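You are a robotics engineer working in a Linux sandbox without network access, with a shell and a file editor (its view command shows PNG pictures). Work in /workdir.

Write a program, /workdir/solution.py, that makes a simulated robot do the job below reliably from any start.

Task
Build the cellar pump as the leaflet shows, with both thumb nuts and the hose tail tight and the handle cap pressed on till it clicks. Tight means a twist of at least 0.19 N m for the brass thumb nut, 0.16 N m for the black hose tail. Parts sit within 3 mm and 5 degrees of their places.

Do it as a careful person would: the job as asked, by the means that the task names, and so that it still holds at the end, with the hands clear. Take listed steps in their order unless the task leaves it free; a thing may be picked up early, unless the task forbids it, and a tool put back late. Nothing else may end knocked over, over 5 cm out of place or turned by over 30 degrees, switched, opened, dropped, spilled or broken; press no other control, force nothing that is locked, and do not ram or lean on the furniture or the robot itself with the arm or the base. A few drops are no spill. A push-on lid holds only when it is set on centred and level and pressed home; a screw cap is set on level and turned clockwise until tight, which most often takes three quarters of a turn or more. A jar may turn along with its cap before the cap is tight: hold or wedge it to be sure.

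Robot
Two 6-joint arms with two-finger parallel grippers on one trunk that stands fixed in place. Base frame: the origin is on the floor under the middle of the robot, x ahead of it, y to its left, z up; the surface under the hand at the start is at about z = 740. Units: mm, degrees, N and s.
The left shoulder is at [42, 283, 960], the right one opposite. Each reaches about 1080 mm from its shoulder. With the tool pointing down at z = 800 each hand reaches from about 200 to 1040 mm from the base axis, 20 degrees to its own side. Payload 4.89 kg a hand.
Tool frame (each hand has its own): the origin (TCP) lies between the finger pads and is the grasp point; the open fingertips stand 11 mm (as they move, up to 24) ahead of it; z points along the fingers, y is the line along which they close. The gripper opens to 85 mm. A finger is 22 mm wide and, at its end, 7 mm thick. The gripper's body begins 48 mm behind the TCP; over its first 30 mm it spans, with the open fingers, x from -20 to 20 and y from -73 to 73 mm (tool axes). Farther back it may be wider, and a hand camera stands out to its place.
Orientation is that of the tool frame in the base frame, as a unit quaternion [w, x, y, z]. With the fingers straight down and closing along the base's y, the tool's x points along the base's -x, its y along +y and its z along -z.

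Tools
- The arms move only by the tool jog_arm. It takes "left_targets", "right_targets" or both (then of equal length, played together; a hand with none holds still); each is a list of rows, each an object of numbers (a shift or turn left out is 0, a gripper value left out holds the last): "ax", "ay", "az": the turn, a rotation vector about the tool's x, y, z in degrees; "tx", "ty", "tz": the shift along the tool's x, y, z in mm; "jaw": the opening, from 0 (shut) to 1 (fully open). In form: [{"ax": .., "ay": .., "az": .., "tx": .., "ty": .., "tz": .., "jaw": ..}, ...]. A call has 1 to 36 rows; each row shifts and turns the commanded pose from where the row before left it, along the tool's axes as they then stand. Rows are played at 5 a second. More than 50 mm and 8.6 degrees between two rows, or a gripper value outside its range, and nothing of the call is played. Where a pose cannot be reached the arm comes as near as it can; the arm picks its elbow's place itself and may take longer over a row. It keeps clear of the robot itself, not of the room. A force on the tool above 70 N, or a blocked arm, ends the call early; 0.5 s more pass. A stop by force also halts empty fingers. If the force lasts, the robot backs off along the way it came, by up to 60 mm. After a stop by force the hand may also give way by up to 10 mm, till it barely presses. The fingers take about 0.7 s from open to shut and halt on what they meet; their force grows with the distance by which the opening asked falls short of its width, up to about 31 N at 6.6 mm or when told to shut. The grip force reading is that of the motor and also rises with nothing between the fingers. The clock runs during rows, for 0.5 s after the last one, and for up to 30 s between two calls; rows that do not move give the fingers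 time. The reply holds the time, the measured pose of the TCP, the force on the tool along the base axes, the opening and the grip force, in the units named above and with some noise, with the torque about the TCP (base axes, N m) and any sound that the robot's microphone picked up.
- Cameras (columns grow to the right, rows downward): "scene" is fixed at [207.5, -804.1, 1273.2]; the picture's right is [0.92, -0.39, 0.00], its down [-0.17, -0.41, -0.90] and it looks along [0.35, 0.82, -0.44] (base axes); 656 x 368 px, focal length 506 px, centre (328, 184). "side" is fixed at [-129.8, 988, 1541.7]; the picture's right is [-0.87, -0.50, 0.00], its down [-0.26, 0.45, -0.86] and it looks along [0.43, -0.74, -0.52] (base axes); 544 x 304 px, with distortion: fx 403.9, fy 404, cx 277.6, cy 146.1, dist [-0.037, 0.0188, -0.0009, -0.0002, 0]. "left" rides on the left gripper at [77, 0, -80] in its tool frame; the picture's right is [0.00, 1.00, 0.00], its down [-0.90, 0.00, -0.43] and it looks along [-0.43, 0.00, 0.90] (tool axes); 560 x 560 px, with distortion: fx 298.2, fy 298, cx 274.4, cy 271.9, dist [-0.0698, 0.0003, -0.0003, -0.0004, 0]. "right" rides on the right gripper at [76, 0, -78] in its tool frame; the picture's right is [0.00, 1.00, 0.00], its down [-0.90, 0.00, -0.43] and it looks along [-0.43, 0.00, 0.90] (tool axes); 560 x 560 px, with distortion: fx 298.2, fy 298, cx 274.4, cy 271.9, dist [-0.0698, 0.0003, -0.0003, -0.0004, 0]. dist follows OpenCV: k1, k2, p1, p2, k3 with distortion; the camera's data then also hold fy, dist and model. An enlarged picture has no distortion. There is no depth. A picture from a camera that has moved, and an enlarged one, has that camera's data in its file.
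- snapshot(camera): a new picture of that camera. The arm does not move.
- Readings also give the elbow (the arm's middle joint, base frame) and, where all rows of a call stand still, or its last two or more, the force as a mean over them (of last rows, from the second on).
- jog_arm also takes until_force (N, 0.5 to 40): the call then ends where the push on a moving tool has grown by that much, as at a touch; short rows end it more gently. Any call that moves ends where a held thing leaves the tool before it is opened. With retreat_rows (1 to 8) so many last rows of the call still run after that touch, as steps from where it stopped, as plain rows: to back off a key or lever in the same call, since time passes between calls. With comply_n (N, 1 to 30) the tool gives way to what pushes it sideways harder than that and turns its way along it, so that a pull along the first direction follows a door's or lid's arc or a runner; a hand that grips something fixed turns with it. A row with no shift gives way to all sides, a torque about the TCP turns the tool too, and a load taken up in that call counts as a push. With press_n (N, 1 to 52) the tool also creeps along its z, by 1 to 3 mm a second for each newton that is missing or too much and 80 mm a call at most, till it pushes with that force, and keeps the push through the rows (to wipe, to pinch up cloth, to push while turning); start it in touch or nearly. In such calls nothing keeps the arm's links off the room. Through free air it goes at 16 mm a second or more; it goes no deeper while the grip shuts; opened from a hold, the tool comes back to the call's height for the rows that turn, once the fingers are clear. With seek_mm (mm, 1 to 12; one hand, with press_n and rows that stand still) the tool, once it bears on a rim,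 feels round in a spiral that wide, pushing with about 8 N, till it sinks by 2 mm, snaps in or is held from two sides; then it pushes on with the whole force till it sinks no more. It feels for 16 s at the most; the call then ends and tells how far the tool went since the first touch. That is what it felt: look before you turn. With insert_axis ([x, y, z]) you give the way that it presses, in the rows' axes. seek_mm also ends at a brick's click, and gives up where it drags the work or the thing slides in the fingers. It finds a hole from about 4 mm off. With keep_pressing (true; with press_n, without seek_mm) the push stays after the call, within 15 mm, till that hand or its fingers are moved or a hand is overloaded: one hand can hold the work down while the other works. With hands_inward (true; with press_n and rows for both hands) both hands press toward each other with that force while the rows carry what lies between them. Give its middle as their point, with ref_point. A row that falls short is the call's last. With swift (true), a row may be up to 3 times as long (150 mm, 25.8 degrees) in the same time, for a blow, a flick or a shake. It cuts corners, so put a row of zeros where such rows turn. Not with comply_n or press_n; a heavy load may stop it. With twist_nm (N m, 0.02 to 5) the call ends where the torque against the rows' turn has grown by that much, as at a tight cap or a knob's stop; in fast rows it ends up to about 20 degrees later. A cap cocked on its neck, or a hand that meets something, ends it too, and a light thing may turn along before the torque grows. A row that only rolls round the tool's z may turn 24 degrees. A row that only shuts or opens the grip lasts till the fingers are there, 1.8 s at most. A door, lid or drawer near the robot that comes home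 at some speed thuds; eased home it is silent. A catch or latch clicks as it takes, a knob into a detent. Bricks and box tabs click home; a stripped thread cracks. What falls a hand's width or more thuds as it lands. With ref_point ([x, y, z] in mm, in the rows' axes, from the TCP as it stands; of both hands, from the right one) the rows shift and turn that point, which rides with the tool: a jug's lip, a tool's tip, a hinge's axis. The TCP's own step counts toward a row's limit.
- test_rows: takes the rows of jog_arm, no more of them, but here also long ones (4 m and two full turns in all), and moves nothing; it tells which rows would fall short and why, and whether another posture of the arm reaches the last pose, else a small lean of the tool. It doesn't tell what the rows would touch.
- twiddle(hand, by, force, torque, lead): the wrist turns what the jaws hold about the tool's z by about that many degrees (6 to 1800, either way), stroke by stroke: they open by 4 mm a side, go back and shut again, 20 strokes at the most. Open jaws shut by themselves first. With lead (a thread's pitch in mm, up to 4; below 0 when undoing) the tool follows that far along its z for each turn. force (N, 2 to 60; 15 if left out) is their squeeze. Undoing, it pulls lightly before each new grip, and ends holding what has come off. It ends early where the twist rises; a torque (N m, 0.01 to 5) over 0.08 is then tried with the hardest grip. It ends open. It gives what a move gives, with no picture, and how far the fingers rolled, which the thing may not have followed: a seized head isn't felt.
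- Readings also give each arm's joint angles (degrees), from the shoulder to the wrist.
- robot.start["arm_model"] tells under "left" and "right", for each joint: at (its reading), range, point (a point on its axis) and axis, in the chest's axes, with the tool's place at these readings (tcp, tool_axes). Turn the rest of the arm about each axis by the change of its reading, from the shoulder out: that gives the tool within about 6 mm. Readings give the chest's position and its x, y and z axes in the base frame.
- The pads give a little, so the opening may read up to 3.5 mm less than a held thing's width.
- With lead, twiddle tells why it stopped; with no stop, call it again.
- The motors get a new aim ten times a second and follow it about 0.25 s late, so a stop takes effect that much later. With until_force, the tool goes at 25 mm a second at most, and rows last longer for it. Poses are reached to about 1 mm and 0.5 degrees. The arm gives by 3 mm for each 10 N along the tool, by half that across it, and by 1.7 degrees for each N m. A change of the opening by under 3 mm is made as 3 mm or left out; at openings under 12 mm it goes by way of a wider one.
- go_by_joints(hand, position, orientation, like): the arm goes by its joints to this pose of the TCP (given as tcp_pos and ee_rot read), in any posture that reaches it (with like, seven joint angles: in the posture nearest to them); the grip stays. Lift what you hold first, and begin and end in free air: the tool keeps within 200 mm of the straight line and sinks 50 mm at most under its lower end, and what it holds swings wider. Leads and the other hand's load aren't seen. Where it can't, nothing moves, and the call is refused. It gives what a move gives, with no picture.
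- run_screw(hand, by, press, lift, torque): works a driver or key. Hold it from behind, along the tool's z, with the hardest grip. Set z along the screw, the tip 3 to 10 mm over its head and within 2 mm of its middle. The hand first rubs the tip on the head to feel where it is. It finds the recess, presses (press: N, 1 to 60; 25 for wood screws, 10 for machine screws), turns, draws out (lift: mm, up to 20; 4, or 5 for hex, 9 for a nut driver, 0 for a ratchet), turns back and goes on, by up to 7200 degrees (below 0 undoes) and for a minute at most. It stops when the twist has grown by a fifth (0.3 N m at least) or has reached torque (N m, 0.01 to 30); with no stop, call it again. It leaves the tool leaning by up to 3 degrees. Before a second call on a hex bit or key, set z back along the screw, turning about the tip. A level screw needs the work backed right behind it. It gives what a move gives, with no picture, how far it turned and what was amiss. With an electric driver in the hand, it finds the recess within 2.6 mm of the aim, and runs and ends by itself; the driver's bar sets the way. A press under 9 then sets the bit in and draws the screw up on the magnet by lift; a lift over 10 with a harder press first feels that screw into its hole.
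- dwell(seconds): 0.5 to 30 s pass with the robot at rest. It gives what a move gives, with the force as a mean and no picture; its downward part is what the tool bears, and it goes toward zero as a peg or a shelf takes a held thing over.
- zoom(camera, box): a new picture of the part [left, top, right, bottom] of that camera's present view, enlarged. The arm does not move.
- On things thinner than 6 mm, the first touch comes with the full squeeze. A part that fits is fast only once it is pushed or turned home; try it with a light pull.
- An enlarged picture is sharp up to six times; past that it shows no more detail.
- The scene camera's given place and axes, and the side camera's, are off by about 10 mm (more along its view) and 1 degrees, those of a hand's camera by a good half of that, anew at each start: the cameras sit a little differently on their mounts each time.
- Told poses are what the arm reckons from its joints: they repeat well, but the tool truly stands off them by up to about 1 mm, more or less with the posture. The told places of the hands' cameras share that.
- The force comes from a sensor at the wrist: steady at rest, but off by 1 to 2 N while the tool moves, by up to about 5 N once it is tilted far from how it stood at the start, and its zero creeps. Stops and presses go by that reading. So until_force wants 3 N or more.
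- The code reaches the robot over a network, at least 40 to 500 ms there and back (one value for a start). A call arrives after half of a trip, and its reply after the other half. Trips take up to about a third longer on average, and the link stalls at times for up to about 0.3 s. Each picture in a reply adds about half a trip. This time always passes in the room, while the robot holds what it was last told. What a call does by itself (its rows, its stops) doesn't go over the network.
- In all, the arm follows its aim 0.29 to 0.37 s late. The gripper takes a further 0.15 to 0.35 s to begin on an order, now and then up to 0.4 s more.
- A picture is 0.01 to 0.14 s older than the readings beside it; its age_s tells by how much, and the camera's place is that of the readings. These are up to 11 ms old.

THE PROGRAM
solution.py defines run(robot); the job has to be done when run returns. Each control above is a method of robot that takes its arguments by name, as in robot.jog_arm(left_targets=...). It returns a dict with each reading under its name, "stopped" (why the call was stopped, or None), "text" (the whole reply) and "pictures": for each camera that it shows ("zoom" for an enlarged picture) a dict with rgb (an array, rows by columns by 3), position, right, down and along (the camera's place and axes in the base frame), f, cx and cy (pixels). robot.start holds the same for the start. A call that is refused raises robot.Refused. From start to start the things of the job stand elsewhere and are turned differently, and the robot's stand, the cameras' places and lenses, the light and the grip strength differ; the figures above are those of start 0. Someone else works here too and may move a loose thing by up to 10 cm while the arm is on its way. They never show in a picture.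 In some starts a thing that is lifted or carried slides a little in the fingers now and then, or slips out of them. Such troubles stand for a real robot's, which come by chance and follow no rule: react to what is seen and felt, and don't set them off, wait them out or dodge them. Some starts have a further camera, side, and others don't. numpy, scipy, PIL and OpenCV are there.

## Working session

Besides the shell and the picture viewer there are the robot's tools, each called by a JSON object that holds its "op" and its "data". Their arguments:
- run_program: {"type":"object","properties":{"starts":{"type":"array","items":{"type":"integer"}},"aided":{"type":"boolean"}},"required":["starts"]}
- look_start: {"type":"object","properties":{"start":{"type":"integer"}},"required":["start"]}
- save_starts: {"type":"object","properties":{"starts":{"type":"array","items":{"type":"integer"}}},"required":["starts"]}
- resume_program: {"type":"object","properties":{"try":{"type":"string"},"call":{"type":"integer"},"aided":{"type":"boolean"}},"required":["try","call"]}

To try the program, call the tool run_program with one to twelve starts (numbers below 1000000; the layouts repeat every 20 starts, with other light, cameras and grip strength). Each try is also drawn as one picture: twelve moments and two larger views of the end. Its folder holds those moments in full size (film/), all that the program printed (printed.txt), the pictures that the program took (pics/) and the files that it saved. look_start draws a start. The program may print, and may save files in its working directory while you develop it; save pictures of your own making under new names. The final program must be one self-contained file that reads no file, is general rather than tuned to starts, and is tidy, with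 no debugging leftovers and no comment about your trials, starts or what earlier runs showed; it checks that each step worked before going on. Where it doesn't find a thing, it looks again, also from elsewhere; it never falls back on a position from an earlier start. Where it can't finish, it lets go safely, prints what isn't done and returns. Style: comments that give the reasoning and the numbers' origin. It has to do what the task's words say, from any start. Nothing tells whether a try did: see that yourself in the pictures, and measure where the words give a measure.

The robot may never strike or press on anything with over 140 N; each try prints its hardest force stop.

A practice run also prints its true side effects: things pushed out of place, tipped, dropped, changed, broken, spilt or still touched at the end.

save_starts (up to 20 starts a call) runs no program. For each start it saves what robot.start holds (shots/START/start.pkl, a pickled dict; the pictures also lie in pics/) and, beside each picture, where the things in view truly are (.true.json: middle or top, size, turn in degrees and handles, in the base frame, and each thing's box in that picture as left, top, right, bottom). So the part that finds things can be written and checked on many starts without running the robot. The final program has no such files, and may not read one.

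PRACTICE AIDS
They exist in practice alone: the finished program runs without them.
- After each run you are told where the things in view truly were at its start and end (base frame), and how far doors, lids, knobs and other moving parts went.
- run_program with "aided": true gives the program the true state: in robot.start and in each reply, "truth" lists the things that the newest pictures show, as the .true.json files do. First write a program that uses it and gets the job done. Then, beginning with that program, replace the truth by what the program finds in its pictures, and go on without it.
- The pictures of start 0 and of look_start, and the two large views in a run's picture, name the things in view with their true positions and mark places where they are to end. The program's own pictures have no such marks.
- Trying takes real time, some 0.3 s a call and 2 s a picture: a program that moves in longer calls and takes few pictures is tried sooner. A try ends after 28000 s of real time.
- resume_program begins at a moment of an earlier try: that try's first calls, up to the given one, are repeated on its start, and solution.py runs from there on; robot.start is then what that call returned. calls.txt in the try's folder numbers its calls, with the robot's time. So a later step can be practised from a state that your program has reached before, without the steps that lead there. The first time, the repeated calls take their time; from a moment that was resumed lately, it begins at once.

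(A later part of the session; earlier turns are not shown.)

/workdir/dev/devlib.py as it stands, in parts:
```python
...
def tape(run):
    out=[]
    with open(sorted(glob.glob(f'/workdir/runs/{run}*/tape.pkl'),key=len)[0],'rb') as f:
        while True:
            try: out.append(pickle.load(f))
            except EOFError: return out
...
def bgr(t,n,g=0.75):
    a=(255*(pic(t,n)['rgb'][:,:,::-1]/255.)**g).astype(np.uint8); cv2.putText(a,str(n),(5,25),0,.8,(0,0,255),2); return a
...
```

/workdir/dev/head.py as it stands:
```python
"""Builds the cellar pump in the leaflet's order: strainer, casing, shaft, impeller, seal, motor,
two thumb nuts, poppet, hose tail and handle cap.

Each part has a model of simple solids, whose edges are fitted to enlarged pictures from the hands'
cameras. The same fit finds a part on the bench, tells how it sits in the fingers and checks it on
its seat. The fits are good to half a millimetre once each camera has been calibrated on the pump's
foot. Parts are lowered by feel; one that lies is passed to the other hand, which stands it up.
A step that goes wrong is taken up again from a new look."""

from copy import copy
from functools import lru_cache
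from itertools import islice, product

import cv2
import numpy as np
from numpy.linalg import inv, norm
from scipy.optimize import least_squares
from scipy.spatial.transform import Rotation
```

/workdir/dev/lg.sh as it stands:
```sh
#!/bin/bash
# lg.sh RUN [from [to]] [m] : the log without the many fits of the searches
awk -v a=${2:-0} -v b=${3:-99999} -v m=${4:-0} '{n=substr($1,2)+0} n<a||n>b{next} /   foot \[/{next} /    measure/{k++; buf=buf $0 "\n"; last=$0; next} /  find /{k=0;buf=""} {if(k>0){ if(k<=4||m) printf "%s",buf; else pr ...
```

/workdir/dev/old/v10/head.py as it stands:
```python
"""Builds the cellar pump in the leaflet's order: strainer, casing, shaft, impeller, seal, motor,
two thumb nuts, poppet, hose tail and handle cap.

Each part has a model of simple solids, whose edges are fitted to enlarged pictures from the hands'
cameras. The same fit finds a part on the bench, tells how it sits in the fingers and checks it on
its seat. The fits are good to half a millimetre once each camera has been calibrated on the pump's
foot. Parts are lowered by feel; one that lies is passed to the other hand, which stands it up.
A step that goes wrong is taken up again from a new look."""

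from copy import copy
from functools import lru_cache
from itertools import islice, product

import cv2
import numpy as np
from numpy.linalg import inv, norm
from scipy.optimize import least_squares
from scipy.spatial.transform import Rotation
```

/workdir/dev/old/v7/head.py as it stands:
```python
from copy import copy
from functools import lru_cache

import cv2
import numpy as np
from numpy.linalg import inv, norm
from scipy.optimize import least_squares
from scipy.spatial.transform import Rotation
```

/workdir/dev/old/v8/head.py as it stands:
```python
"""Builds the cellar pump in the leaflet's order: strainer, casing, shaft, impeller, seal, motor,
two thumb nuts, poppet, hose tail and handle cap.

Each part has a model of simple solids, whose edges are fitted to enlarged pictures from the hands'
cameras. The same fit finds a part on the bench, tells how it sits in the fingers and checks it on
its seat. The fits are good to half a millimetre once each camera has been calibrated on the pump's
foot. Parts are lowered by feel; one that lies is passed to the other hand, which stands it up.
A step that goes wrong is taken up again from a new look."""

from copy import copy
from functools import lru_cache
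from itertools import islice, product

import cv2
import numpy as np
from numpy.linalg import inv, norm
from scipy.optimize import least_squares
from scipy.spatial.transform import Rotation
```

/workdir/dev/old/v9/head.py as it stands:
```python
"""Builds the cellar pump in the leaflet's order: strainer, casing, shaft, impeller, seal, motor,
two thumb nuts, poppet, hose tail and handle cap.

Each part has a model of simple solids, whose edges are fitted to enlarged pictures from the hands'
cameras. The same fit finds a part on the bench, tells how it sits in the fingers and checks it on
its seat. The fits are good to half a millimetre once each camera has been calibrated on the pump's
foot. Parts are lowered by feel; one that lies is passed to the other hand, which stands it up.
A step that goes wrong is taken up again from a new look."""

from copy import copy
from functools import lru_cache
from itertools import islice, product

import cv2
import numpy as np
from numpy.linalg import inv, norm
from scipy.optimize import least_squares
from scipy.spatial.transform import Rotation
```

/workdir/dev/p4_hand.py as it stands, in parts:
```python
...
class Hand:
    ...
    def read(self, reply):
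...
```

{"op": "run_program", "data": {"starts": [60,61,62,63,64,65,66,67,68,69,71,72], "aided": true}}

```text
start 60: the program ran to its end; ended at 570 s after 251 calls; force stops 0; side effects: none; picture: runs/038_start60/film.png
truly, at the start (base frame, mm): slotted strainer ring middle [471.0, 187.0, 762.0], turned -179.0 degrees; yellow pump casing middle [634.0, 311.0, 774.0], turned 156.0 degrees; white ceramic shaft middle [495.0, -145.0, 785.0], turned -90.0 degrees; red impeller middle [580.0, -155.0, 773.0], turned -90.0 degrees; blue sealing ring middle [693.0, 155.0, 765.0], turned -90.0 degrees; pump motor middle [737.0, -294.0, 796.0], turned 172.0 degrees; green valve poppet middle [399.0, -223.0, 754.0], turned 175.0 degrees; brass thumb nut middle [662.0, 6.0, 760.0], turned 21.0 degrees; brass thumb nut middle [603.0, -215.0, 760.0], turned 173.0 degrees; black hose tail middle [489.0, -301.0, 769.0], turned -154.0 degrees; yellow handle cap middle [695.0, -110.0, 774.0], turned -90.0 degrees; pump leaflet middle [872.0, 5.0, 873.0], turned -90.0 degrees; pump work board middle [600.0, 5.0, 759.0], turned -90.0 degrees; pump foot middle [560.0, 5.0, 791.0], turned -90.0 degrees
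truly, at the end (base frame, mm): slotted strainer ring middle [560.0, 5.0, 772.0], turned -150.0 degrees; yellow pump casing middle [536.0, 5.0, 804.0], turned -90.0 degrees; white ceramic shaft middle [560.0, 5.0, 799.0], turned -91.0 degrees; red impeller middle [560.0, 5.0, 807.0], turned -90.0 degrees; blue sealing ring middle [571.0, -84.0, 778.0], turned -122.0 degrees; pump motor middle [737.0, -294.0, 796.0], turned 172.0 degrees; green valve poppet middle [399.0, -223.0, 754.0], turned 175.0 degrees; brass thumb nut middle [662.0, 6.0, 760.0], turned 21.0 degrees; brass thumb nut middle [603.0, -215.0, 760.0], turned 173.0 degrees; black hose tail middle [491.0, -305.0, 769.0], turned -110.0 degrees; yellow handle cap middle [695.0, -110.0, 774.0], turned -90.0 degrees
cycle 0 done
With the sealing ring: no grip on the sealing ring was found.
With the sealing ring: no grip on the sealing ring was found.
With the sealing ring: no grip on the sealing ring was found.
With the sealing ring: no grip on the sealing ring was found.
Stopped, as the sealing ring failed 4 times.
Not done: sealing ring, motor, thumb nut, thumb nut, valve poppet, hose tail, handle cap.
sim 570 cpu 151 calls 251

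start 61: the program ran to its end; ended at 496 s after 222 calls; force stops 0; side effects: none; picture: runs/038_start61/film.png
truly, at the start (base frame, mm): slotted strainer ring middle [456.0, 123.0, 762.0], turned -9.0 degrees; yellow pump casing middle [632.0, 223.0, 774.0], turned 28.0 degrees; white ceramic shaft middle [495.0, -245.0, 785.0], turned -90.0 degrees; red impeller middle [584.0, -298.0, 773.0], turned 30.0 degrees; blue sealing ring middle [693.0, 55.0, 765.0], turned -90.0 degrees; pump motor middle [727.0, -399.0, 796.0], turned 23.0 degrees; green valve poppet middle [491.0, -439.0, 766.0], turned 11.0 degrees; brass thumb nut middle [746.0, -9.0, 760.0], turned -96.0 degrees; brass thumb nut middle [668.0, -37.0, 760.0], turned -17.0 degrees; black hose tail middle [503.0, -367.0, 769.0], turned -77.0 degrees; yellow handle cap middle [724.0, -284.0, 774.0], turned 0.0 degrees; pump foot middle [560.0, -95.0, 791.0], turned -90.0 degrees; pump work board middle [600.0, -95.0, 759.0], turned -90.0 degrees
truly, at the end (base frame, mm): slotted strainer ring middle [560.0, -95.0, 772.0], turned -39.0 degrees; yellow pump casing middle [536.0, -95.0, 804.0], turned -90.0 degrees; white ceramic shaft middle [560.0, -95.0, 799.0], turned -90.0 degrees; red impeller middle [560.0, -95.0, 807.0], turned 30.0 degrees; blue sealing ring middle [524.0, -192.0, 762.0], turned -116.0 degrees; pump motor middle [727.0, -399.0, 796.0], turned 23.0 degrees; green valve poppet middle [491.0, -439.0, 766.0], turned 11.0 degrees; brass thumb nut middle [746.0, -9.0, 760.0], turned -97.0 degrees; brass thumb nut middle [668.0, -37.0, 760.0], turned -17.0 degrees; black hose tail middle [499.0, -368.0, 769.0], turned -121.0 degrees; yellow handle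 cap middle [724.0, -284.0, 774.0], turned 0.0 degrees
With the strainer ring: the fingers met something on their way to the strainer ring.
With the sealing ring: no grip on the sealing ring was found.
With the sealing ring: no grip on the sealing ring was found.
With the sealing ring: no grip on the sealing ring was found.
With the sealing ring: no grip on the sealing ring was found.
Stopped, as the sealing ring failed 4 times.
Not done: sealing ring, motor, thumb nut, thumb nut, valve poppet, hose tail, handle cap.
sim 496 cpu 154 calls 222

start 62: the program ran to its end; ended at 380 s after 186 calls; force stops 0; side effects: none; picture: runs/038_start62/film.png
truly, at the start (base frame, mm): slotted strainer ring middle [533.0, 219.0, 762.0], turned -26.0 degrees; yellow pump casing middle [567.0, 365.0, 774.0], turned 147.0 degrees; white ceramic shaft middle [495.0, -95.0, 785.0], turned -90.0 degrees; red impeller middle [580.0, -105.0, 773.0], turned -90.0 degrees; blue sealing ring middle [693.0, 205.0, 765.0], turned -90.0 degrees; pump motor middle [687.0, -274.0, 796.0], turned -44.0 degrees; green valve poppet middle [442.0, -229.0, 766.0], turned -31.0 degrees; brass thumb nut middle [720.0, 126.0, 760.0], turned 17.0 degrees; brass thumb nut middle [675.0, 67.0, 760.0], turned 12.0 degrees; black hose tail middle [539.0, -289.0, 767.0], turned -135.0 degrees; yellow handle cap middle [707.0, -13.0, 774.0], turned 63.0 degrees; pump foot middle [560.0, 55.0, 791.0], turned -90.0 degrees; pump work board middle [600.0, 55.0, 759.0], turned -90.0 degrees; pump leaflet middle [872.0, 55.0, 873.0], turned -90.0 degrees
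truly, at the end (base frame, mm): slotted strainer ring middle [560.0, 55.0, 772.0], turned -57.0 degrees; yellow pump casing middle [536.0, 55.0, 804.0], turned -90.0 degrees; white ceramic shaft middle [560.0, 55.0, 799.0], turned -90.0 degrees; red impeller middle [560.0, 55.0, 807.0], turned -90.0 degrees; blue sealing ring middle [560.0, 54.0, 805.0], turned 0.0 degrees; pump motor middle [687.0, -274.0, 796.0], turned -44.0 degrees; green valve poppet middle [442.0, -229.0, 766.0], turned -31.0 degrees; brass thumb nut middle [720.0, 126.0, 760.0], turned 16.0 degrees; brass thumb nut middle [675.0, 67.0, 760.0], turned 12.0 degrees; black hose tail middle [538.0, -289.0, 767.0], turned -140.0 degrees; yellow handle cap middle [707.0, -13.0, 774.0], turned 63.0 degrees
With the casing: an arm was stopped: stopped in row 14 (left hand): the held thing left the tool; the commanded pose is now the measured one.
cycle 0 done
Stopped, as the fingers missed the sealing ring.
Not done: sealing ring, motor, thumb nut, thumb nut, valve poppet, hose tail, handle cap.
sim 380 cpu 81 calls 186

start 63: the program ran to its end; ended at 461 s after 207 calls; force stops 0; side effects: none; picture: runs/038_start63/film.png
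truly, at the start (base frame, mm): slotted strainer ring middle [558.0, 188.0, 762.0], turned 51.0 degrees; yellow pump casing middle [729.0, 336.0, 774.0], turned 1.0 degrees; white ceramic shaft middle [595.0, -145.0, 785.0], turned -90.0 degrees; red impeller middle [806.0, -199.0, 773.0], turned 83.0 degrees; blue sealing ring middle [793.0, 155.0, 765.0], turned -90.0 degrees; pump motor middle [739.0, -364.0, 794.0], turned -74.0 degrees; green valve poppet middle [553.0, -254.0, 766.0], turned -70.0 degrees; brass thumb nut middle [691.0, 228.0, 760.0], turned 89.0 degrees; brass thumb nut middle [732.0, 138.0, 760.0], turned 172.0 degrees; black hose tail middle [496.0, -134.0, 757.0], turned 154.0 degrees; yellow handle cap middle [795.0, -110.0, 774.0], turned -90.0 degrees; pump foot middle [660.0, 5.0, 791.0], turned -90.0 degrees; pump work board middle [700.0, 5.0, 759.0], turned -90.0 degrees
truly, at the end (base frame, mm): slotted strainer ring middle [659.0, 5.0, 772.0], turned 21.0 degrees; yellow pump casing middle [636.0, 5.0, 804.0], turned -90.0 degrees; white ceramic shaft middle [660.0, 4.0, 799.0], turned -79.0 degrees; red impeller middle [659.0, 4.0, 807.0], turned 79.0 degrees; blue sealing ring middle [656.0, -136.0, 756.0], turned 106.0 degrees; pump motor middle [739.0, -364.0, 794.0], turned -74.0 degrees; green valve poppet middle [553.0, -254.0, 766.0], turned -70.0 degrees; brass thumb nut middle [691.0, 228.0, 760.0], turned 89.0 degrees; brass thumb nut middle [732.0, 138.0, 760.0], turned 172.0 degrees; black hose tail middle [496.0, -134.0, 757.0], turned 154.0 degrees; yellow handle cap middle [795.0, -110.0, 774.0], turned -90.0 degrees
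With the sealing ring: no grip on the sealing ring was found.
With the sealing ring: no grip on the sealing ring was found.
With the sealing ring: no grip on the sealing ring was found.
With the sealing ring: no grip on the sealing ring was found.
Stopped, as the sealing ring failed 4 times.
Not done: sealing ring, motor, thumb nut, thumb nut, valve poppet, hose tail, handle cap.
sim 461 cpu 126 calls 207

start 64: the program ran to its end; ended at 392 s after 185 calls; force stops 0; side effects: none; picture: runs/038_start64/film.png
truly, at the start (base frame, mm): slotted strainer ring middle [548.0, 177.0, 762.0], turned -96.0 degrees; yellow pump casing middle [754.0, 271.0, 774.0], turned -178.0 degrees; white ceramic shaft middle [595.0, -145.0, 785.0], turned -90.0 degrees; red impeller middle [674.0, -124.0, 773.0], turned 159.0 degrees; blue sealing ring middle [793.0, 155.0, 765.0], turned -90.0 degrees; pump motor middle [830.0, -314.0, 796.0], turned -111.0 degrees; green valve poppet middle [549.0, -205.0, 766.0], turned -156.0 degrees; brass thumb nut middle [831.0, 58.0, 760.0], turned -155.0 degrees; brass thumb nut middle [800.0, -27.0, 760.0], turned -90.0 degrees; black hose tail middle [638.0, -232.0, 769.0], turned -172.0 degrees; yellow handle cap middle [831.0, -141.0, 774.0], turned 95.0 degrees; pump foot middle [660.0, 5.0, 791.0], turned -90.0 degrees; pump work board middle [700.0, 5.0, 759.0], turned -90.0 degrees
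truly, at the end (base frame, mm): slotted strainer ring middle [660.0, 5.0, 772.0], turned -65.0 degrees; yellow pump casing middle [636.0, 5.0, 804.0], turned -90.0 degrees; white ceramic shaft middle [660.0, 4.0, 799.0], turned -95.0 degrees; red impeller middle [660.0, 4.0, 807.0], turned 159.0 degrees; blue sealing ring middle [659.0, 4.0, 805.0], turned -120.0 degrees; pump motor middle [830.0, -314.0, 796.0], turned -112.0 degrees; green valve poppet middle [549.0, -205.0, 766.0], turned -156.0 degrees; brass thumb nut middle [831.0, 58.0, 760.0], turned -155.0 degrees; brass thumb nut middle [800.0, -27.0, 760.0], turned -90.0 degrees; black hose tail middle [638.0, -237.0, 769.0], turned -128.0 degrees; yellow handle cap middle [831.0, -141.0, 774.0], turned 95.0 degrees
With the strainer ring: the strainer ring has moved.
cycle 0 done
cycle 1 done
Not done: motor, thumb nut, thumb nut, valve poppet, hose tail, handle cap.
sim 392 cpu 72 calls 185

start 65: the program ran to its end; ended at 446 s after 212 calls; force stops 0; side effects: none; picture: runs/038_start65/film.png
truly, at the start (base frame, mm): slotted strainer ring middle [476.0, 212.0, 758.0], turned -47.0 degrees; yellow pump casing middle [627.0, 383.0, 774.0], turned -168.0 degrees; white ceramic shaft middle [545.0, -95.0, 785.0], turned -90.0 degrees; red impeller middle [771.0, 93.0, 773.0], turned 72.0 degrees; blue sealing ring middle [743.0, 205.0, 765.0], turned -90.0 degrees; pump motor middle [642.0, -319.0, 791.0], turned -174.0 degrees; green valve poppet middle [572.0, -130.0, 766.0], turned -169.0 degrees; brass thumb nut middle [741.0, 266.0, 760.0], turned -55.0 degrees; brass thumb nut middle [651.0, 165.0, 760.0], turned -10.0 degrees; black hose tail middle [490.0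, -269.0, 763.0], turned -108.0 degrees; yellow handle cap middle [710.0, -168.0, 774.0], turned -17.0 degrees; pump foot middle [610.0, 55.0, 791.0], turned -90.0 degrees; pump work board middle [650.0, 55.0, 759.0], turned -90.0 degrees; pump leaflet middle [929.0, 71.0, 873.0], turned -91.0 degrees
truly, at the end (base frame, mm): slotted strainer ring middle [610.0, 54.0, 772.0], turned -30.0 degrees; yellow pump casing middle [586.0, 55.0, 804.0], turned -90.0 degrees; white ceramic shaft middle [610.0, 55.0, 799.0], turned -91.0 degrees; red impeller middle [610.0, 54.0, 807.0], turned 72.0 degrees; blue sealing ring middle [656.0, 151.0, 765.0], turned -105.0 degrees; pump motor middle [642.0, -319.0, 791.0], turned -174.0 degrees; green valve poppet middle [572.0, -130.0, 766.0], turned -169.0 degrees; brass thumb nut middle [741.0, 266.0, 760.0], turned -55.0 degrees; brass thumb nut middle [650.0, 165.0, 760.0], turned -9.0 degrees; black hose tail middle [490.0, -269.0, 763.0], turned -107.0 degrees; yellow handle cap middle [710.0, -168.0, 774.0], turned -17.0 degrees
With the sealing ring: no grip on the sealing ring was found.
With the sealing ring: no grip on the sealing ring was found.
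With the sealing ring: no grip on the sealing ring was found.
With the sealing ring: no grip on the sealing ring was found.
Stopped, as the sealing ring failed 4 times.
Not done: sealing ring, motor, thumb nut, thumb nut, valve poppet, hose tail, handle cap.
sim 446 cpu 140 calls 212

start 66: the program ran to its end; ended at 493 s after 207 calls; force stops 0; side effects: none; picture: runs/038_start66/film.png
truly, at the start (base frame, mm): slotted strainer ring middle [605.0, 161.0, 762.0], turned -118.0 degrees; yellow pump casing middle [781.0, 284.0, 774.0], turned -30.0 degrees; white ceramic shaft middle [645.0, -195.0, 785.0], turned -90.0 degrees; red impeller middle [843.0, -199.0, 773.0], turned -167.0 degrees; blue sealing ring middle [843.0, 105.0, 765.0], turned -90.0 degrees; pump motor middle [837.0, -367.0, 796.0], turned 31.0 degrees; green valve poppet middle [573.0, -243.0, 754.0], turned -177.0 degrees; brass thumb nut middle [865.0, 11.0, 760.0], turned -80.0 degrees; brass thumb nut middle [849.0, -261.0, 760.0], turned -3.0 degrees; black hose tail middle [622.0, -315.0, 769.0], turned 97.0 degrees; yellow handle cap middle [821.0, -113.0, 774.0], turned 117.0 degrees; pump foot middle [710.0, -45.0, 791.0], turned -90.0 degrees; pump work board middle [750.0, -45.0, 759.0], turned -90.0 degrees
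truly, at the end (base frame, mm): slotted strainer ring middle [710.0, -45.0, 772.0], turned -89.0 degrees; yellow pump casing middle [686.0, -45.0, 804.0], turned -90.0 degrees; white ceramic shaft middle [710.0, -44.0, 799.0], turned -90.0 degrees; red impeller middle [710.0, -44.0, 807.0], turned -167.0 degrees; blue sealing ring middle [712.0, -167.0, 756.0], turned 87.0 degrees; pump motor middle [837.0, -367.0, 796.0], turned 31.0 degrees; green valve poppet middle [573.0, -243.0, 754.0], turned -177.0 degrees; brass thumb nut middle [865.0, 11.0, 760.0], turned -80.0 degrees; brass thumb nut middle [849.0, -261.0, 760.0], turned -3.0 degrees; black hose tail middle [618.0, -316.0, 769.0], turned 141.0 degrees; yellow handle cap middle [821.0, -113.0, 774.0], turned 117.0 degrees
With the sealing ring: no grip on the sealing ring was found.
With the sealing ring: no grip on the sealing ring was found.
With the sealing ring: no grip on the sealing ring was found.
With the sealing ring: no grip on the sealing ring was found.
Stopped, as the sealing ring failed 4 times.
Not done: sealing ring, motor, thumb nut, thumb nut, valve poppet, hose tail, handle cap.
sim 493 cpu 128 calls 207

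start 67: the program ran to its end; ended at 521 s after 220 calls; force stops 0; side effects: none; picture: runs/038_start67/film.png
truly, at the start (base frame, mm): slotted strainer ring middle [524.0, 229.0, 762.0], turned 115.0 degrees; yellow pump casing middle [627.0, 391.0, 774.0], turned -73.0 degrees; white ceramic shaft middle [545.0, -95.0, 785.0], turned -90.0 degrees; red impeller middle [637.0, -126.0, 773.0], turned 76.0 degrees; blue sealing ring middle [743.0, 205.0, 765.0], turned -90.0 degrees; pump motor middle [725.0, -195.0, 796.0], turned -90.0 degrees; green valve poppet middle [570.0, -156.0, 766.0], turned 38.0 degrees; brass thumb nut middle [694.0, 52.0, 760.0], turned -109.0 degrees; brass thumb nut middle [762.0, 114.0, 760.0], turned 118.0 degrees; black hose tail middle [528.0, -221.0, 769.0], turned -46.0 degrees; yellow handle cap middle [770.0, 1.0, 774.0], turned -16.0 degrees; pump foot middle [610.0, 55.0, 791.0], turned -90.0 degrees; pump work board middle [650.0, 55.0, 759.0], turned -90.0 degrees; pump leaflet middle [927.0, 24.0, 873.0], turned -91.0 degrees
truly, at the end (base frame, mm): slotted strainer ring middle [609.0, 55.0, 772.0], turned 144.0 degrees; yellow pump casing middle [586.0, 55.0, 804.0], turned -90.0 degrees; white ceramic shaft middle [610.0, 55.0, 799.0], turned -124.0 degrees; red impeller middle [610.0, 55.0, 807.0], turned 75.0 degrees; blue sealing ring middle [609.0, 55.0, 805.0], turned -25.0 degrees; pump motor middle [725.0, -195.0, 796.0], turned -90.0 degrees; green valve poppet middle [570.0, -156.0, 766.0], turned 38.0 degrees; brass thumb nut middle [694.0, 52.0, 760.0], turned -109.0 degrees; brass thumb nut middle [762.0, 114.0, 760.0], turned 118.0 degrees; black hose tail middle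 [525.0, -224.0, 769.0], turned -91.0 degrees; yellow handle cap middle [770.0, 1.0, 774.0], turned -16.0 degrees
With the sealing ring: the fingers missed the sealing ring.
cycle 0 done
cycle 1 done
Not done: motor, thumb nut, thumb nut, valve poppet, hose tail, handle cap.
sim 520 cpu 87 calls 220

start 68: the program ran to its end; ended at 559 s after 227 calls; force stops 0; side effects: none; picture: runs/038_start68/film.png
truly, at the start (base frame, mm): slotted strainer ring middle [472.0, 105.0, 762.0], turned 179.0 degrees; yellow pump casing middle [658.0, 203.0, 774.0], turned -15.0 degrees; white ceramic shaft middle [495.0, -245.0, 785.0], turned -90.0 degrees; red impeller middle [563.0, -280.0, 773.0], turned 41.0 degrees; blue sealing ring middle [693.0, 55.0, 765.0], turned -90.0 degrees; pump motor middle [687.0, -433.0, 796.0], turned -112.0 degrees; green valve poppet middle [457.0, -317.0, 766.0], turned -15.0 degrees; brass thumb nut middle [697.0, -116.0, 760.0], turned -170.0 degrees; brass thumb nut middle [648.0, -110.0, 760.0], turned -73.0 degrees; black hose tail middle [518.0, -410.0, 769.0], turned 23.0 degrees; yellow handle cap middle [667.0, -204.0, 774.0], turned -130.0 degrees; pump foot middle [560.0, -95.0, 791.0], turned -90.0 degrees; pump work board middle [600.0, -95.0, 759.0], turned -90.0 degrees; pump leaflet middle [879.0, -68.0, 873.0], turned -90.0 degrees
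truly, at the end (base frame, mm): slotted strainer ring middle [560.0, -95.0, 772.0], turned -151.0 degrees; yellow pump casing middle [536.0, -95.0, 804.0], turned -90.0 degrees; white ceramic shaft middle [560.0, -95.0, 799.0], turned -77.0 degrees; red impeller middle [560.0, -94.0, 807.0], turned 41.0 degrees; blue sealing ring middle [559.0, -95.0, 805.0], turned -169.0 degrees; pump motor middle [687.0, -433.0, 796.0], turned -112.0 degrees; green valve poppet middle [457.0, -317.0, 766.0], turned -15.0 degrees; brass thumb nut middle [697.0, -116.0, 760.0], turned -170.0 degrees; brass thumb nut middle [648.0, -110.0, 760.0], turned -73.0 degrees; black hose tail middle [519.0, -414.0, 769.0], turned -21.0 degrees; yellow handle cap middle [667.0, -204.0, 774.0], turned -130.0 degrees; boot dryer key middle [886.0, 640.0, 930.0], slid to -0.0 (shut 0.0, open 4.0)
truly, parts that move: boot dryer key slides from 0 (shut) to 4 (open) mm: -0 at the start, -0 to -0 on the way, -0 at the end
With the sealing ring: the sealing ring is not where it was.
With the sealing ring: the sealing ring is not where it was.
cycle 0 done
cycle 1 done
Not done: motor, thumb nut, thumb nut, valve poppet, hose tail, handle cap.
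sim 559 cpu 122 calls 227

start 69: the program ran to its end; ended at 518 s after 219 calls; force stops 0; side effects: none; picture: runs/038_start69/film.png
truly, at the start (base frame, mm): slotted strainer ring middle [473.0, 264.0, 762.0], turned -128.0 degrees; yellow pump casing middle [667.0, 310.0, 774.0], turned -76.0 degrees; white ceramic shaft middle [495.0, -145.0, 785.0], turned -90.0 degrees; red impeller middle [570.0, -126.0, 773.0], turned 77.0 degrees; blue sealing ring middle [693.0, 155.0, 765.0], turned -90.0 degrees; pump motor middle [682.0, -306.0, 796.0], turned 88.0 degrees; green valve poppet middle [463.0, -249.0, 766.0], turned -80.0 degrees; brass thumb nut middle [641.0, 46.0, 760.0], turned 21.0 degrees; brass thumb nut middle [620.0, 116.0, 760.0], turned -163.0 degrees; black hose tail middle [400.0, -142.0, 757.0], turned 115.0 degrees; yellow handle cap middle [704.0, -78.0, 774.0], turned 135.0 degrees; pump foot middle [560.0, 5.0, 791.0], turned -90.0 degrees; pump work board middle [600.0, 5.0, 759.0], turned -90.0 degrees; pump leaflet middle [872.0, 5.0, 873.0], turned -90.0 degrees
truly, at the end (base frame, mm): slotted strainer ring middle [561.0, 5.0, 772.0], turned -98.0 degrees; yellow pump casing middle [536.0, 5.0, 804.0], turned -90.0 degrees; white ceramic shaft middle [560.0, 5.0, 799.0], turned -101.0 degrees; red impeller middle [561.0, 5.0, 807.0], turned 74.0 degrees; blue sealing ring middle [563.0, 73.0, 790.0], turned 163.0 degrees; pump motor middle [682.0, -306.0, 796.0], turned 88.0 degrees; green valve poppet middle [463.0, -249.0, 766.0], turned -80.0 degrees; brass thumb nut middle [641.0, 46.0, 760.0], turned 21.0 degrees; brass thumb nut middle [620.0, 116.0, 760.0], turned -163.0 degrees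; black hose tail middle [400.0, -142.0, 757.0], turned 115.0 degrees; yellow handle cap middle [704.0, -78.0, 774.0], turned 135.0 degrees
With the sealing ring: no grip on the sealing ring was found.
With the sealing ring: no grip on the sealing ring was found.
With the sealing ring: no grip on the sealing ring was found.
With the sealing ring: no grip on the sealing ring was found.
Stopped, as the sealing ring failed 4 times.
Not done: sealing ring, motor, thumb nut, thumb nut, valve poppet, hose tail, handle cap.
sim 518 cpu 180 calls 219

start 71: the program ran to its end; ended at 507 s after 208 calls; force stops 0; side effects: none; picture: runs/038_start71/film.png
truly, at the start (base frame, mm): slotted strainer ring middle [432.0, 133.0, 759.0], turned 139.0 degrees; yellow pump casing middle [595.0, 295.0, 774.0], turned -74.0 degrees; white ceramic shaft middle [495.0, -195.0, 785.0], turned -90.0 degrees; red impeller middle [581.0, -267.0, 773.0], turned -50.0 degrees; blue sealing ring middle [693.0, 105.0, 765.0], turned -90.0 degrees; pump motor middle [685.0, -317.0, 796.0], turned -88.0 degrees; green valve poppet middle [486.0, -235.0, 766.0], turned 83.0 degrees; brass thumb nut middle [582.0, 83.0, 760.0], turned 162.0 degrees; brass thumb nut middle [691.0, -8.0, 760.0], turned 119.0 degrees; black hose tail middle [488.0, -464.0, 757.0], turned -128.0 degrees; yellow handle cap middle [667.0, -136.0, 774.0], turned 88.0 degrees; pump foot middle [560.0, -45.0, 791.0], turned -90.0 degrees; pump work board middle [600.0, -45.0, 759.0], turned -90.0 degrees; pump leaflet middle [872.0, -45.0, 873.0], turned -90.0 degrees
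truly, at the end (base frame, mm): slotted strainer ring middle [560.0, -45.0, 772.0], turned 171.0 degrees; yellow pump casing middle [536.0, -45.0, 804.0], turned -90.0 degrees; white ceramic shaft middle [560.0, -45.0, 799.0], turned -79.0 degrees; red impeller middle [559.0, -45.0, 807.0], turned -24.0 degrees; blue sealing ring middle [554.0, 19.0, 793.0], turned -90.0 degrees; pump motor middle [685.0, -317.0, 796.0], turned -88.0 degrees; green valve poppet middle [486.0, -235.0, 766.0], turned 83.0 degrees; brass thumb nut middle [582.0, 83.0, 760.0], turned 162.0 degrees; brass thumb nut middle [691.0, -8.0, 760.0], turned 119.0 degrees; black hose tail middle [488.0, -464.0, 757.0], turned -128.0 degrees; yellow handle cap middle [667.0, -136.0, 774.0], turned 88.0 degrees
With the sealing ring: the sealing ring is not where it was.
With the sealing ring: no grip on the sealing ring was found.
With the sealing ring: no grip on the sealing ring was found.
With the sealing ring: no grip on the sealing ring was found.
Stopped, as the sealing ring failed 4 times.
Not done: sealing ring, motor, thumb nut, thumb nut, valve poppet, hose tail, handle cap.
sim 507 cpu 175 calls 208

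start 72: the program ran to its end; ended at 628 s after 238 calls; force stops 0; side effects: none; picture: runs/038_start72/film.png
truly, at the start (base frame, mm): slotted strainer ring middle [645.0, 136.0, 762.0], turned 14.0 degrees; yellow pump casing middle [719.0, 297.0, 774.0], turned 159.0 degrees; white ceramic shaft middle [645.0, -195.0, 785.0], turned -90.0 degrees; red impeller middle [780.0, -179.0, 773.0], turned 49.0 degrees; blue sealing ring middle [843.0, 105.0, 765.0], turned -90.0 degrees; pump motor middle [763.0, -358.0, 796.0], turned -114.0 degrees; green valve poppet middle [551.0, -245.0, 754.0], turned -57.0 degrees; brass thumb nut middle [824.0, 18.0, 760.0], turned -15.0 degrees; brass thumb nut middle [806.0, -63.0, 760.0], turned -144.0 degrees; black hose tail middle [581.0, -480.0, 757.0], turned 43.0 degrees; yellow handle cap middle [867.0, -156.0, 774.0], turned -18.0 degrees; pump foot middle [710.0, -45.0, 791.0], turned -90.0 degrees; pump work board middle [750.0, -45.0, 759.0], turned -90.0 degrees
truly, at the end (base frame, mm): slotted strainer ring middle [711.0, -45.0, 772.0], turned 43.0 degrees; yellow pump casing middle [686.0, -45.0, 804.0], turned -90.0 degrees; white ceramic shaft middle [710.0, -45.0, 799.0], turned -90.0 degrees; red impeller middle [710.0, -45.0, 807.0], turned 49.0 degrees; blue sealing ring middle [741.0, -102.0, 775.0], turned -162.0 degrees; pump motor middle [763.0, -358.0, 796.0], turned -114.0 degrees; green valve poppet middle [551.0, -245.0, 754.0], turned -57.0 degrees; brass thumb nut middle [824.0, 18.0, 760.0], turned -15.0 degrees; brass thumb nut middle [806.0, -63.0, 760.0], turned -144.0 degrees; black hose tail middle [581.0, -480.0, 757.0], turned 43.0 degrees; yellow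 handle cap middle [867.0, -156.0, 774.0], turned -18.0 degrees
With the strainer ring: the strainer ring has moved.
With the sealing ring: no grip on the sealing ring was found.
With the sealing ring: no grip on the sealing ring was found.
With the sealing ring: no grip on the sealing ring was found.
With the sealing ring: no grip on the sealing ring was found.
Stopped, as the sealing ring failed 4 times.
Not done: sealing ring, motor, thumb nut, thumb nut, valve poppet, hose tail, handle cap.
sim 628 cpu 194 calls 238
```

```bash
cd /workdir/runs; for d in 038_*; do echo "== $d"; grep -a "CHECK\|TRUTH\|DROP\|PRINT.*seal" $d/log.txt | grep -av "impeller" | sed "s/'centre': //; s/'foot_top_z': //; s/sealing ring//; s/  */ /g; s/\.0//g" | cut -c1-110 | uniq -f2 | head -12; done
```

```text
== 038_start60
#118 279s CHECK True gap 22.8
#118 279s TRUTH {[560, 5, 805], 'yaw': -90, 'tilt': 1, [801, 810]}
#131 305s DROP row 4 of 7
#132 307s TRUTH dropped {[606, -169, 756], 'yaw': -92, 'tilt': 0, [752, 760]}
#157 356s CHECK True gap 22.8
#157 356s TRUTH {[559, 5, 805], 'yaw': -93, 'tilt': 1, [801, 810]}
#169 377s DROP row 2 of 7
#170 378s TRUTH dropped {[571, -84, 778], 'yaw': -122, 'tilt': 65, [741, 815]}
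#189 418s PRINT With the : no grip on the sealing ring was found.
#250 567s PRINT Stopped, as the failed 4 times.
#251 570s PRINT Not done: , motor, thumb nut, thumb nut, valve poppet, hose tail, handle cap.
== 038_start61
#127 284s CHECK True gap 22.8
#127 284s TRUTH {[559, -95, 805], 'yaw': -150, 'tilt': 1, [800, 810]}
#140 307s DROP row 3 of 6
#141 309s TRUTH dropped {[524, -192, 762], 'yaw': -116, 'tilt': 169, [751, 772]}
#160 346s PRINT With the : no grip on the sealing ring was found.
#221 493s PRINT Stopped, as the failed 4 times.
#222 496s PRINT Not done: , motor, thumb nut, thumb nut, valve poppet, hose tail, handle cap.
== 038_start62
#133 293s CHECK True gap 22.7
#133 293s TRUTH {[560, 55, 805], 'yaw': 1, 'tilt': 1, [801, 810]}
#143 312s DROP row 0 of 5
#144 314s TRUTH dropped {[564, 55, 807], 'yaw': 1, 'tilt': 10, [798, 817]}
#159 333s CHECK False gap 22.7
#159 333s TRUTH {[564, 55, 807], 'yaw': 1, 'tilt': 10, [798, 817]}
#177 362s CHECK True gap 22.7
#177 362s TRUTH {[559, 55, 805], 'yaw': 0, 'tilt': 1, [801, 810]}
#185 377s PRINT Stopped, as the fingers missed the .
#186 380s PRINT Not done: , motor, thumb nut, thumb nut, valve poppet, hose tail, handle cap.
== 038_start63
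#120 270s CHECK True gap 22.4
#120 270s TRUTH {[659, 5, 805], 'yaw': -180, 'tilt': 1, [801, 810]}
#130 291s DROP row 4 of 7
#131 293s TRUTH dropped {[656, -136, 756], 'yaw': 106, 'tilt': 180, [752, 760]}
#150 329s PRINT With the : no grip on the sealing ring was found.
#206 458s PRINT Stopped, as the failed 4 times.
#207 461s PRINT Not done: , motor, thumb nut, thumb nut, valve poppet, hose tail, handle cap.
== 038_start64
#132 293s CHECK True gap 23.7
#132 293s TRUTH {[659, 5, 805], 'yaw': -150, 'tilt': 1, [800, 810]}
#141 309s DROP row 3 of 7
#142 311s TRUTH dropped {[656, 130, 756], 'yaw': -149, 'tilt': 0, [752, 760]}
#167 358s CHECK True gap 23.2
#167 358s TRUTH {[659, 5, 805], 'yaw': -135, 'tilt': 1, [800, 810]}
#176 374s DROP row 1 of 6
#177 375s TRUTH dropped {[677, 134, 866], 'yaw': -135, 'tilt': 4, [860, 873]}
#184 388s CHECK True gap 23.7
#184 388s TRUTH {[659, 4, 805], 'yaw': -120, 'tilt': 1, [800, 810]}
== 038_start65
#118 251s CHECK True gap 23.2
#118 251s TRUTH {[609, 55, 805], 'yaw': -90, 'tilt': 1, [801, 810]}
#130 269s DROP row 3 of 6
#131 270s TRUTH dropped {[656, 151, 765], 'yaw': -105, 'tilt': 22, [746, 784]}
#150 307s PRINT With the : no grip on the sealing ring was found.
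#211 444s PRINT Stopped, as the failed 4 times.
#212 446s PRINT Not done: , motor, thumb nut, thumb nut, valve poppet, hose tail, handle cap.
== 038_start66
#117 278s CHECK True gap 22.8
#117 278s TRUTH {[710, -45, 805], 'yaw': -90, 'tilt': 1, [801, 810]}
#130 305s DROP row 2 of 7
#131 306s TRUTH dropped {[712, -167, 756], 'yaw': 87, 'tilt': 180, [752, 760]}
#150 347s PRINT With the : no grip on the sealing ring was found.
#206 490s PRINT Stopped, as the failed 4 times.
#207 493s PRINT Not done: , motor, thumb nut, thumb nut, valve poppet, hose tail, handle cap.
== 038_start67
#114 284s PRINT With the : the fingers missed the sealing ring.
#141 343s CHECK True gap 22.3
#141 343s TRUTH {[609, 54, 805], 'yaw': 0, 'tilt': 1, [801, 810]}
#154 371s DROP row 2 of 7
#155 373s TRUTH dropped {[665, -53, 756], 'yaw': 60, 'tilt': 0, [752, 760]}
#176 421s CHECK True gap 23
#176 421s TRUTH {[609, 55, 805], 'yaw': 60, 'tilt': 1, [800, 810]}
#188 443s DROP row 1 of 5
#189 445s TRUTH dropped {[610, 31, 823], 'yaw': 61, 'tilt': 32, [800, 846]}
#219 516s CHECK True gap 24.1
#219 516s TRUTH {[609, 55, 805], 'yaw': -25, 'tilt': 1, [800, 810]}
== 038_start68
#114 294s CHECK True gap 22.1
#114 294s TRUTH {[559, -94, 805], 'yaw': -90, 'tilt': 1, [801, 810]}
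#126 318s DROP row 1 of 6
#127 320s TRUTH dropped {[561, -52, 821], 'yaw': -87, 'tilt': 33, [800, 842]}
#143 352s PRINT With the : the sealing ring is not where it was.
#186 473s CHECK True gap 22.3
#186 473s TRUTH {[559, -94, 805], 'yaw': -171, 'tilt': 1, [800, 810]}
#198 496s DROP row 3 of 6
#199 498s TRUTH dropped {[614, -10, 756], 'yaw': -169, 'tilt': 0, [752, 760]}
#226 554s CHECK True gap 21.6
#226 554s TRUTH {[559, -95, 805], 'yaw': -169, 'tilt': 1, [800, 810]}
== 038_start69
#118 270s CHECK True gap 23.5
#118 270s TRUTH {[559, 5, 805], 'yaw': -180, 'tilt': 1, [801, 810]}
#127 287s DROP row 3 of 6
#128 288s TRUTH dropped {[563, 73, 790], 'yaw': 163, 'tilt': 64, [760, 820]}
#147 330s PRINT With the : no grip on the sealing ring was found.
#218 515s PRINT Stopped, as the failed 4 times.
#219 518s PRINT Not done: , motor, thumb nut, thumb nut, valve poppet, hose tail, handle cap.
== 038_start71
#115 268s CHECK True gap 22.9
#115 268s TRUTH {[559, -45, 805], 'yaw': -90, 'tilt': 1, [801, 810]}
#124 286s DROP row 2 of 6
#125 287s TRUTH dropped {[554, 19, 793], 'yaw': -90, 'tilt': 63, [757, 829]}
#136 304s PRINT With the : the sealing ring is not where it was.
#159 370s PRINT With the : no grip on the sealing ring was found.
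#207 504s PRINT Stopped, as the failed 4 times.
#208 507s PRINT Not done: , motor, thumb nut, thumb nut, valve poppet, hose tail, handle cap.
== 038_start72
#128 328s CHECK True gap 22.1
#128 328s TRUTH {[709, -45, 805], 'yaw': 180, 'tilt': 1, [801, 810]}
#141 357s DROP row 1 of 6
#142 359s TRUTH dropped {[741, -102, 775], 'yaw': -162, 'tilt': 55, [740, 810]}
#166 423s PRINT With the : no grip on the sealing ring was found.
#237 624s PRINT Stopped, as the failed 4 times.
#238 628s PRINT Not done: , motor, thumb nut, thumb nut, valve poppet, hose tail, handle cap.
```

```bash
cd /workdir/dev; ./lg.sh 038_start67 105 114; echo; ./lg.sh 038_start62 178 185; for s in 60 61 63 65 66 69 71 72; do echo == $s; grep -a "find seal" ../runs/038_start$s/log.txt | tail -n +3 | cut -c1-90 | sed 's/array//; s/  */ /g' | tail -22 | head -7; done
```

```text
#106 268s find sealing ring 0.88 (array([-150.05, 133.23, 11.65]), 0)
#108 273s measure sealing ring [-150.87 133.15 4.01] [-0.96 9.21] -0.01 [0.48]
#108 273s measure sealing ring [-151.57 133.25 4.91] [-0.22 9.89] -0.07 [0.48 0.45]
#114 284s closed 29.5 0.0 [ 0.3 -0.4 -0.3] [743. 201.3 787.9]
#114 284s PRINT With the sealing ring: the fingers missed the sealing ring.

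#182 372s measure sealing ring [ 0.37 -1.61 48.07] [ 1.07 -0.09] 0.36 [0.86]
#182 372s measure sealing ring [ 0.25 -1.38 47.93] [1.3 0.2] 0.01 [0.79 0.8 ]
#185 377s closed 29.7 0.0 [0. 0.7 2.2] [558.7 55.5 831.3]
#185 377s PRINT Stopped, as the fingers missed the sealing ring.
== 60
#201 445s find sealing ring 0.79 (([88.71, 12.12, 25.09]), 65)
#203 451s find sealing ring 0.8 (([87.87, 11.46, 25.07]), 65)
#205 458s find sealing ring 0.63 (([89.33, 11.23, 25.6 ]), 64)
#207 463s find sealing ring 0.79 (([88.88, 12.25, 24.91]), 65)
#214 473s find sealing ring 0.44 (([89.29, 11.43, 26.38]), 64)
#217 483s find sealing ring 0.79 (([88.68, 11.59, 25.1 ]), 65)
#219 489s find sealing ring 0.78 (([88.79, 12.09, 25.01]), 65)
== 61
#172 370s find sealing ring 0.56 (([ 96.54, -35.97, 7.58]), 169)
#174 375s find sealing ring 0.63 (([ 95.91, -36.65, 7.56]), 169)
#176 381s find sealing ring 0.64 (([ 97.89, -36.17, 7.34]), 169)
#178 387s find sealing ring 0.64 (([ 96.98, -35.78, 7.33]), 169)
#185 398s find sealing ring 0.39 (([110.27, -37.32, 45.5 ]), 9)
#188 408s find sealing ring 0.64 (([ 97.08, -36.31, 7. ]), 12)
#190 413s find sealing ring 0.56 (([ 96.75, -36.29, 7.54]), 169)
== 63
#144 314s find sealing ring 0.7 (([140.98, -3.77, 2.29]), 180)
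#146 319s find sealing ring 0.7 (([140.08, -4.47, 2.5 ]), 180)
#148 324s find sealing ring 0.69 (([141.8 , -4.28, 2.58]), 180)
#150 329s find sealing ring 0.69 (([140.87, -3.66, 2.39]), 180)
#157 339s find sealing ring 0.5 (([141.27, -4.76, 3.13]), 0)
#160 350s find sealing ring 0.67 (([140.84, -4.02, 2.57]), 180)
#162 354s find sealing ring 0.7 (([140.97, -3.63, 2.35]), 180)
== 65
#150 307s find sealing ring 0.82 (([-95.89, 46.54, 10.48]), 21)
#157 316s find sealing ring 0.54 (([-96.41, 45.71, 12.2 ]), 20)
#160 326s find sealing ring 0.79 (([-95.88, 45.75, 11.58]), 22)
#162 330s find sealing ring 0.82 (([-95.74, 46.01, 11.47]), 22)
#164 336s find sealing ring 0.8 (([-95.42, 45.87, 11.47]), 22)
#166 342s find sealing ring 0.85 (([-96.67, 45.7 , 10.37]), 21)
#168 348s find sealing ring 0.82 (([-96.03, 46.49, 10.45]), 21)
== 66
#144 330s find sealing ring 0.68 (([122.74, 2.55, 2.12]), 180)
#146 335s find sealing ring 0.67 (([121.81, 1.96, 2.31]), 180)
#148 341s find sealing ring 0.65 (([123.63, 1.69, 2.28]), 180)
#150 347s find sealing ring 0.68 (([122.85, 2.5 , 2.26]), 180)
#157 357s find sealing ring 0.48 (([122.8 , 1.42, 3.03]), 0)
#160 371s find sealing ring 0.65 (([122.75, 1.77, -0.12]), 8)
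#162 376s find sealing ring 0.68 (([122.76, 2.53, 2.51]), 180)
== 69
#177 400s find sealing ring 0.04 (([-115.25, 26.07, 4.05]), 0)
#182 409s find sealing ring 0.22 (([-82.58, 16.59, 21.13]), 130)
#182 409s find sealing ring 0.0 None
#182 409s find sealing ring 0.08 (([-115.43, 45.95, 4.03]), 0)
#182 409s find sealing ring 0.56 (([-73.79, -6.01, 54.14]), 65)
#185 426s find sealing ring 0.79 (([-68.09, 2.6 , 35.05]), 64)
#187 431s find sealing ring 0.76 (([-68.42, 3.71, 35.18]), 64)
== 71
#166 380s find sealing ring 0.03 (([-105.89, -7.21, 11.04]), 0)
#171 387s find sealing ring 0.3 (([-75.99, 0.4 , 24.03]), 62)
#171 387s find sealing ring 0.0 None
#171 387s find sealing ring 0.02 (([-114.24, 10.39, 4.04]), 0)
#171 387s find sealing ring 0.43 (([-82.48, -29.9 , 82.1 ]), 57)
#174 406s find sealing ring 0.43 (([-65.76, -7.04, 55.19]), 65)
#176 413s find sealing ring 0.38 (([-64.65, -12.17, 55.12]), 65)
== 72
#196 502s find sealing ring 0.05 (([56.01, 30.15, 4.96]), 174)
#201 511s find sealing ring 0.19 (([43.93, 32.36, 26.03]), 109)
#201 511s find sealing ring 0.0 None
#201 511s find sealing ring 0.03 (([49.32, 66.11, 8.53]), 0)
#201 511s find sealing ring 0.43 (([58.55, 30.68, 22.59]), 53)
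#204 528s find sealing ring 0.74 (([58.56, 31.18, 21.84]), 55)
#206 536s find sealing ring 0.72 (([58.49, 31.85, 21.81]), 55)
```

```bash
cd /workdir/dev; cat > /tmp/v1.py <<'EOF'
exec(open('/workdir/dev/devlib.py').read())
ims=[]
for r,n in (('038_start67',108),('038_start66',146),('038_start66',160),('038_start60',203),('038_start61',188),('038_start69',185)):
    t=tape(r); a=bgr(t,n)
    if r!='038_start67': a=a[140:420,140:420]
    ims.append(cv2.resize(a,(480,480),interpolation=cv2.INTER_CUBIC))
cv2.imwrite('/tmp/v.png',np.vstack([np.hstack(ims[:3]),np.hstack(ims[3:])]))
EOF
python3 /tmp/v1.py
```

```text
(no output)
```

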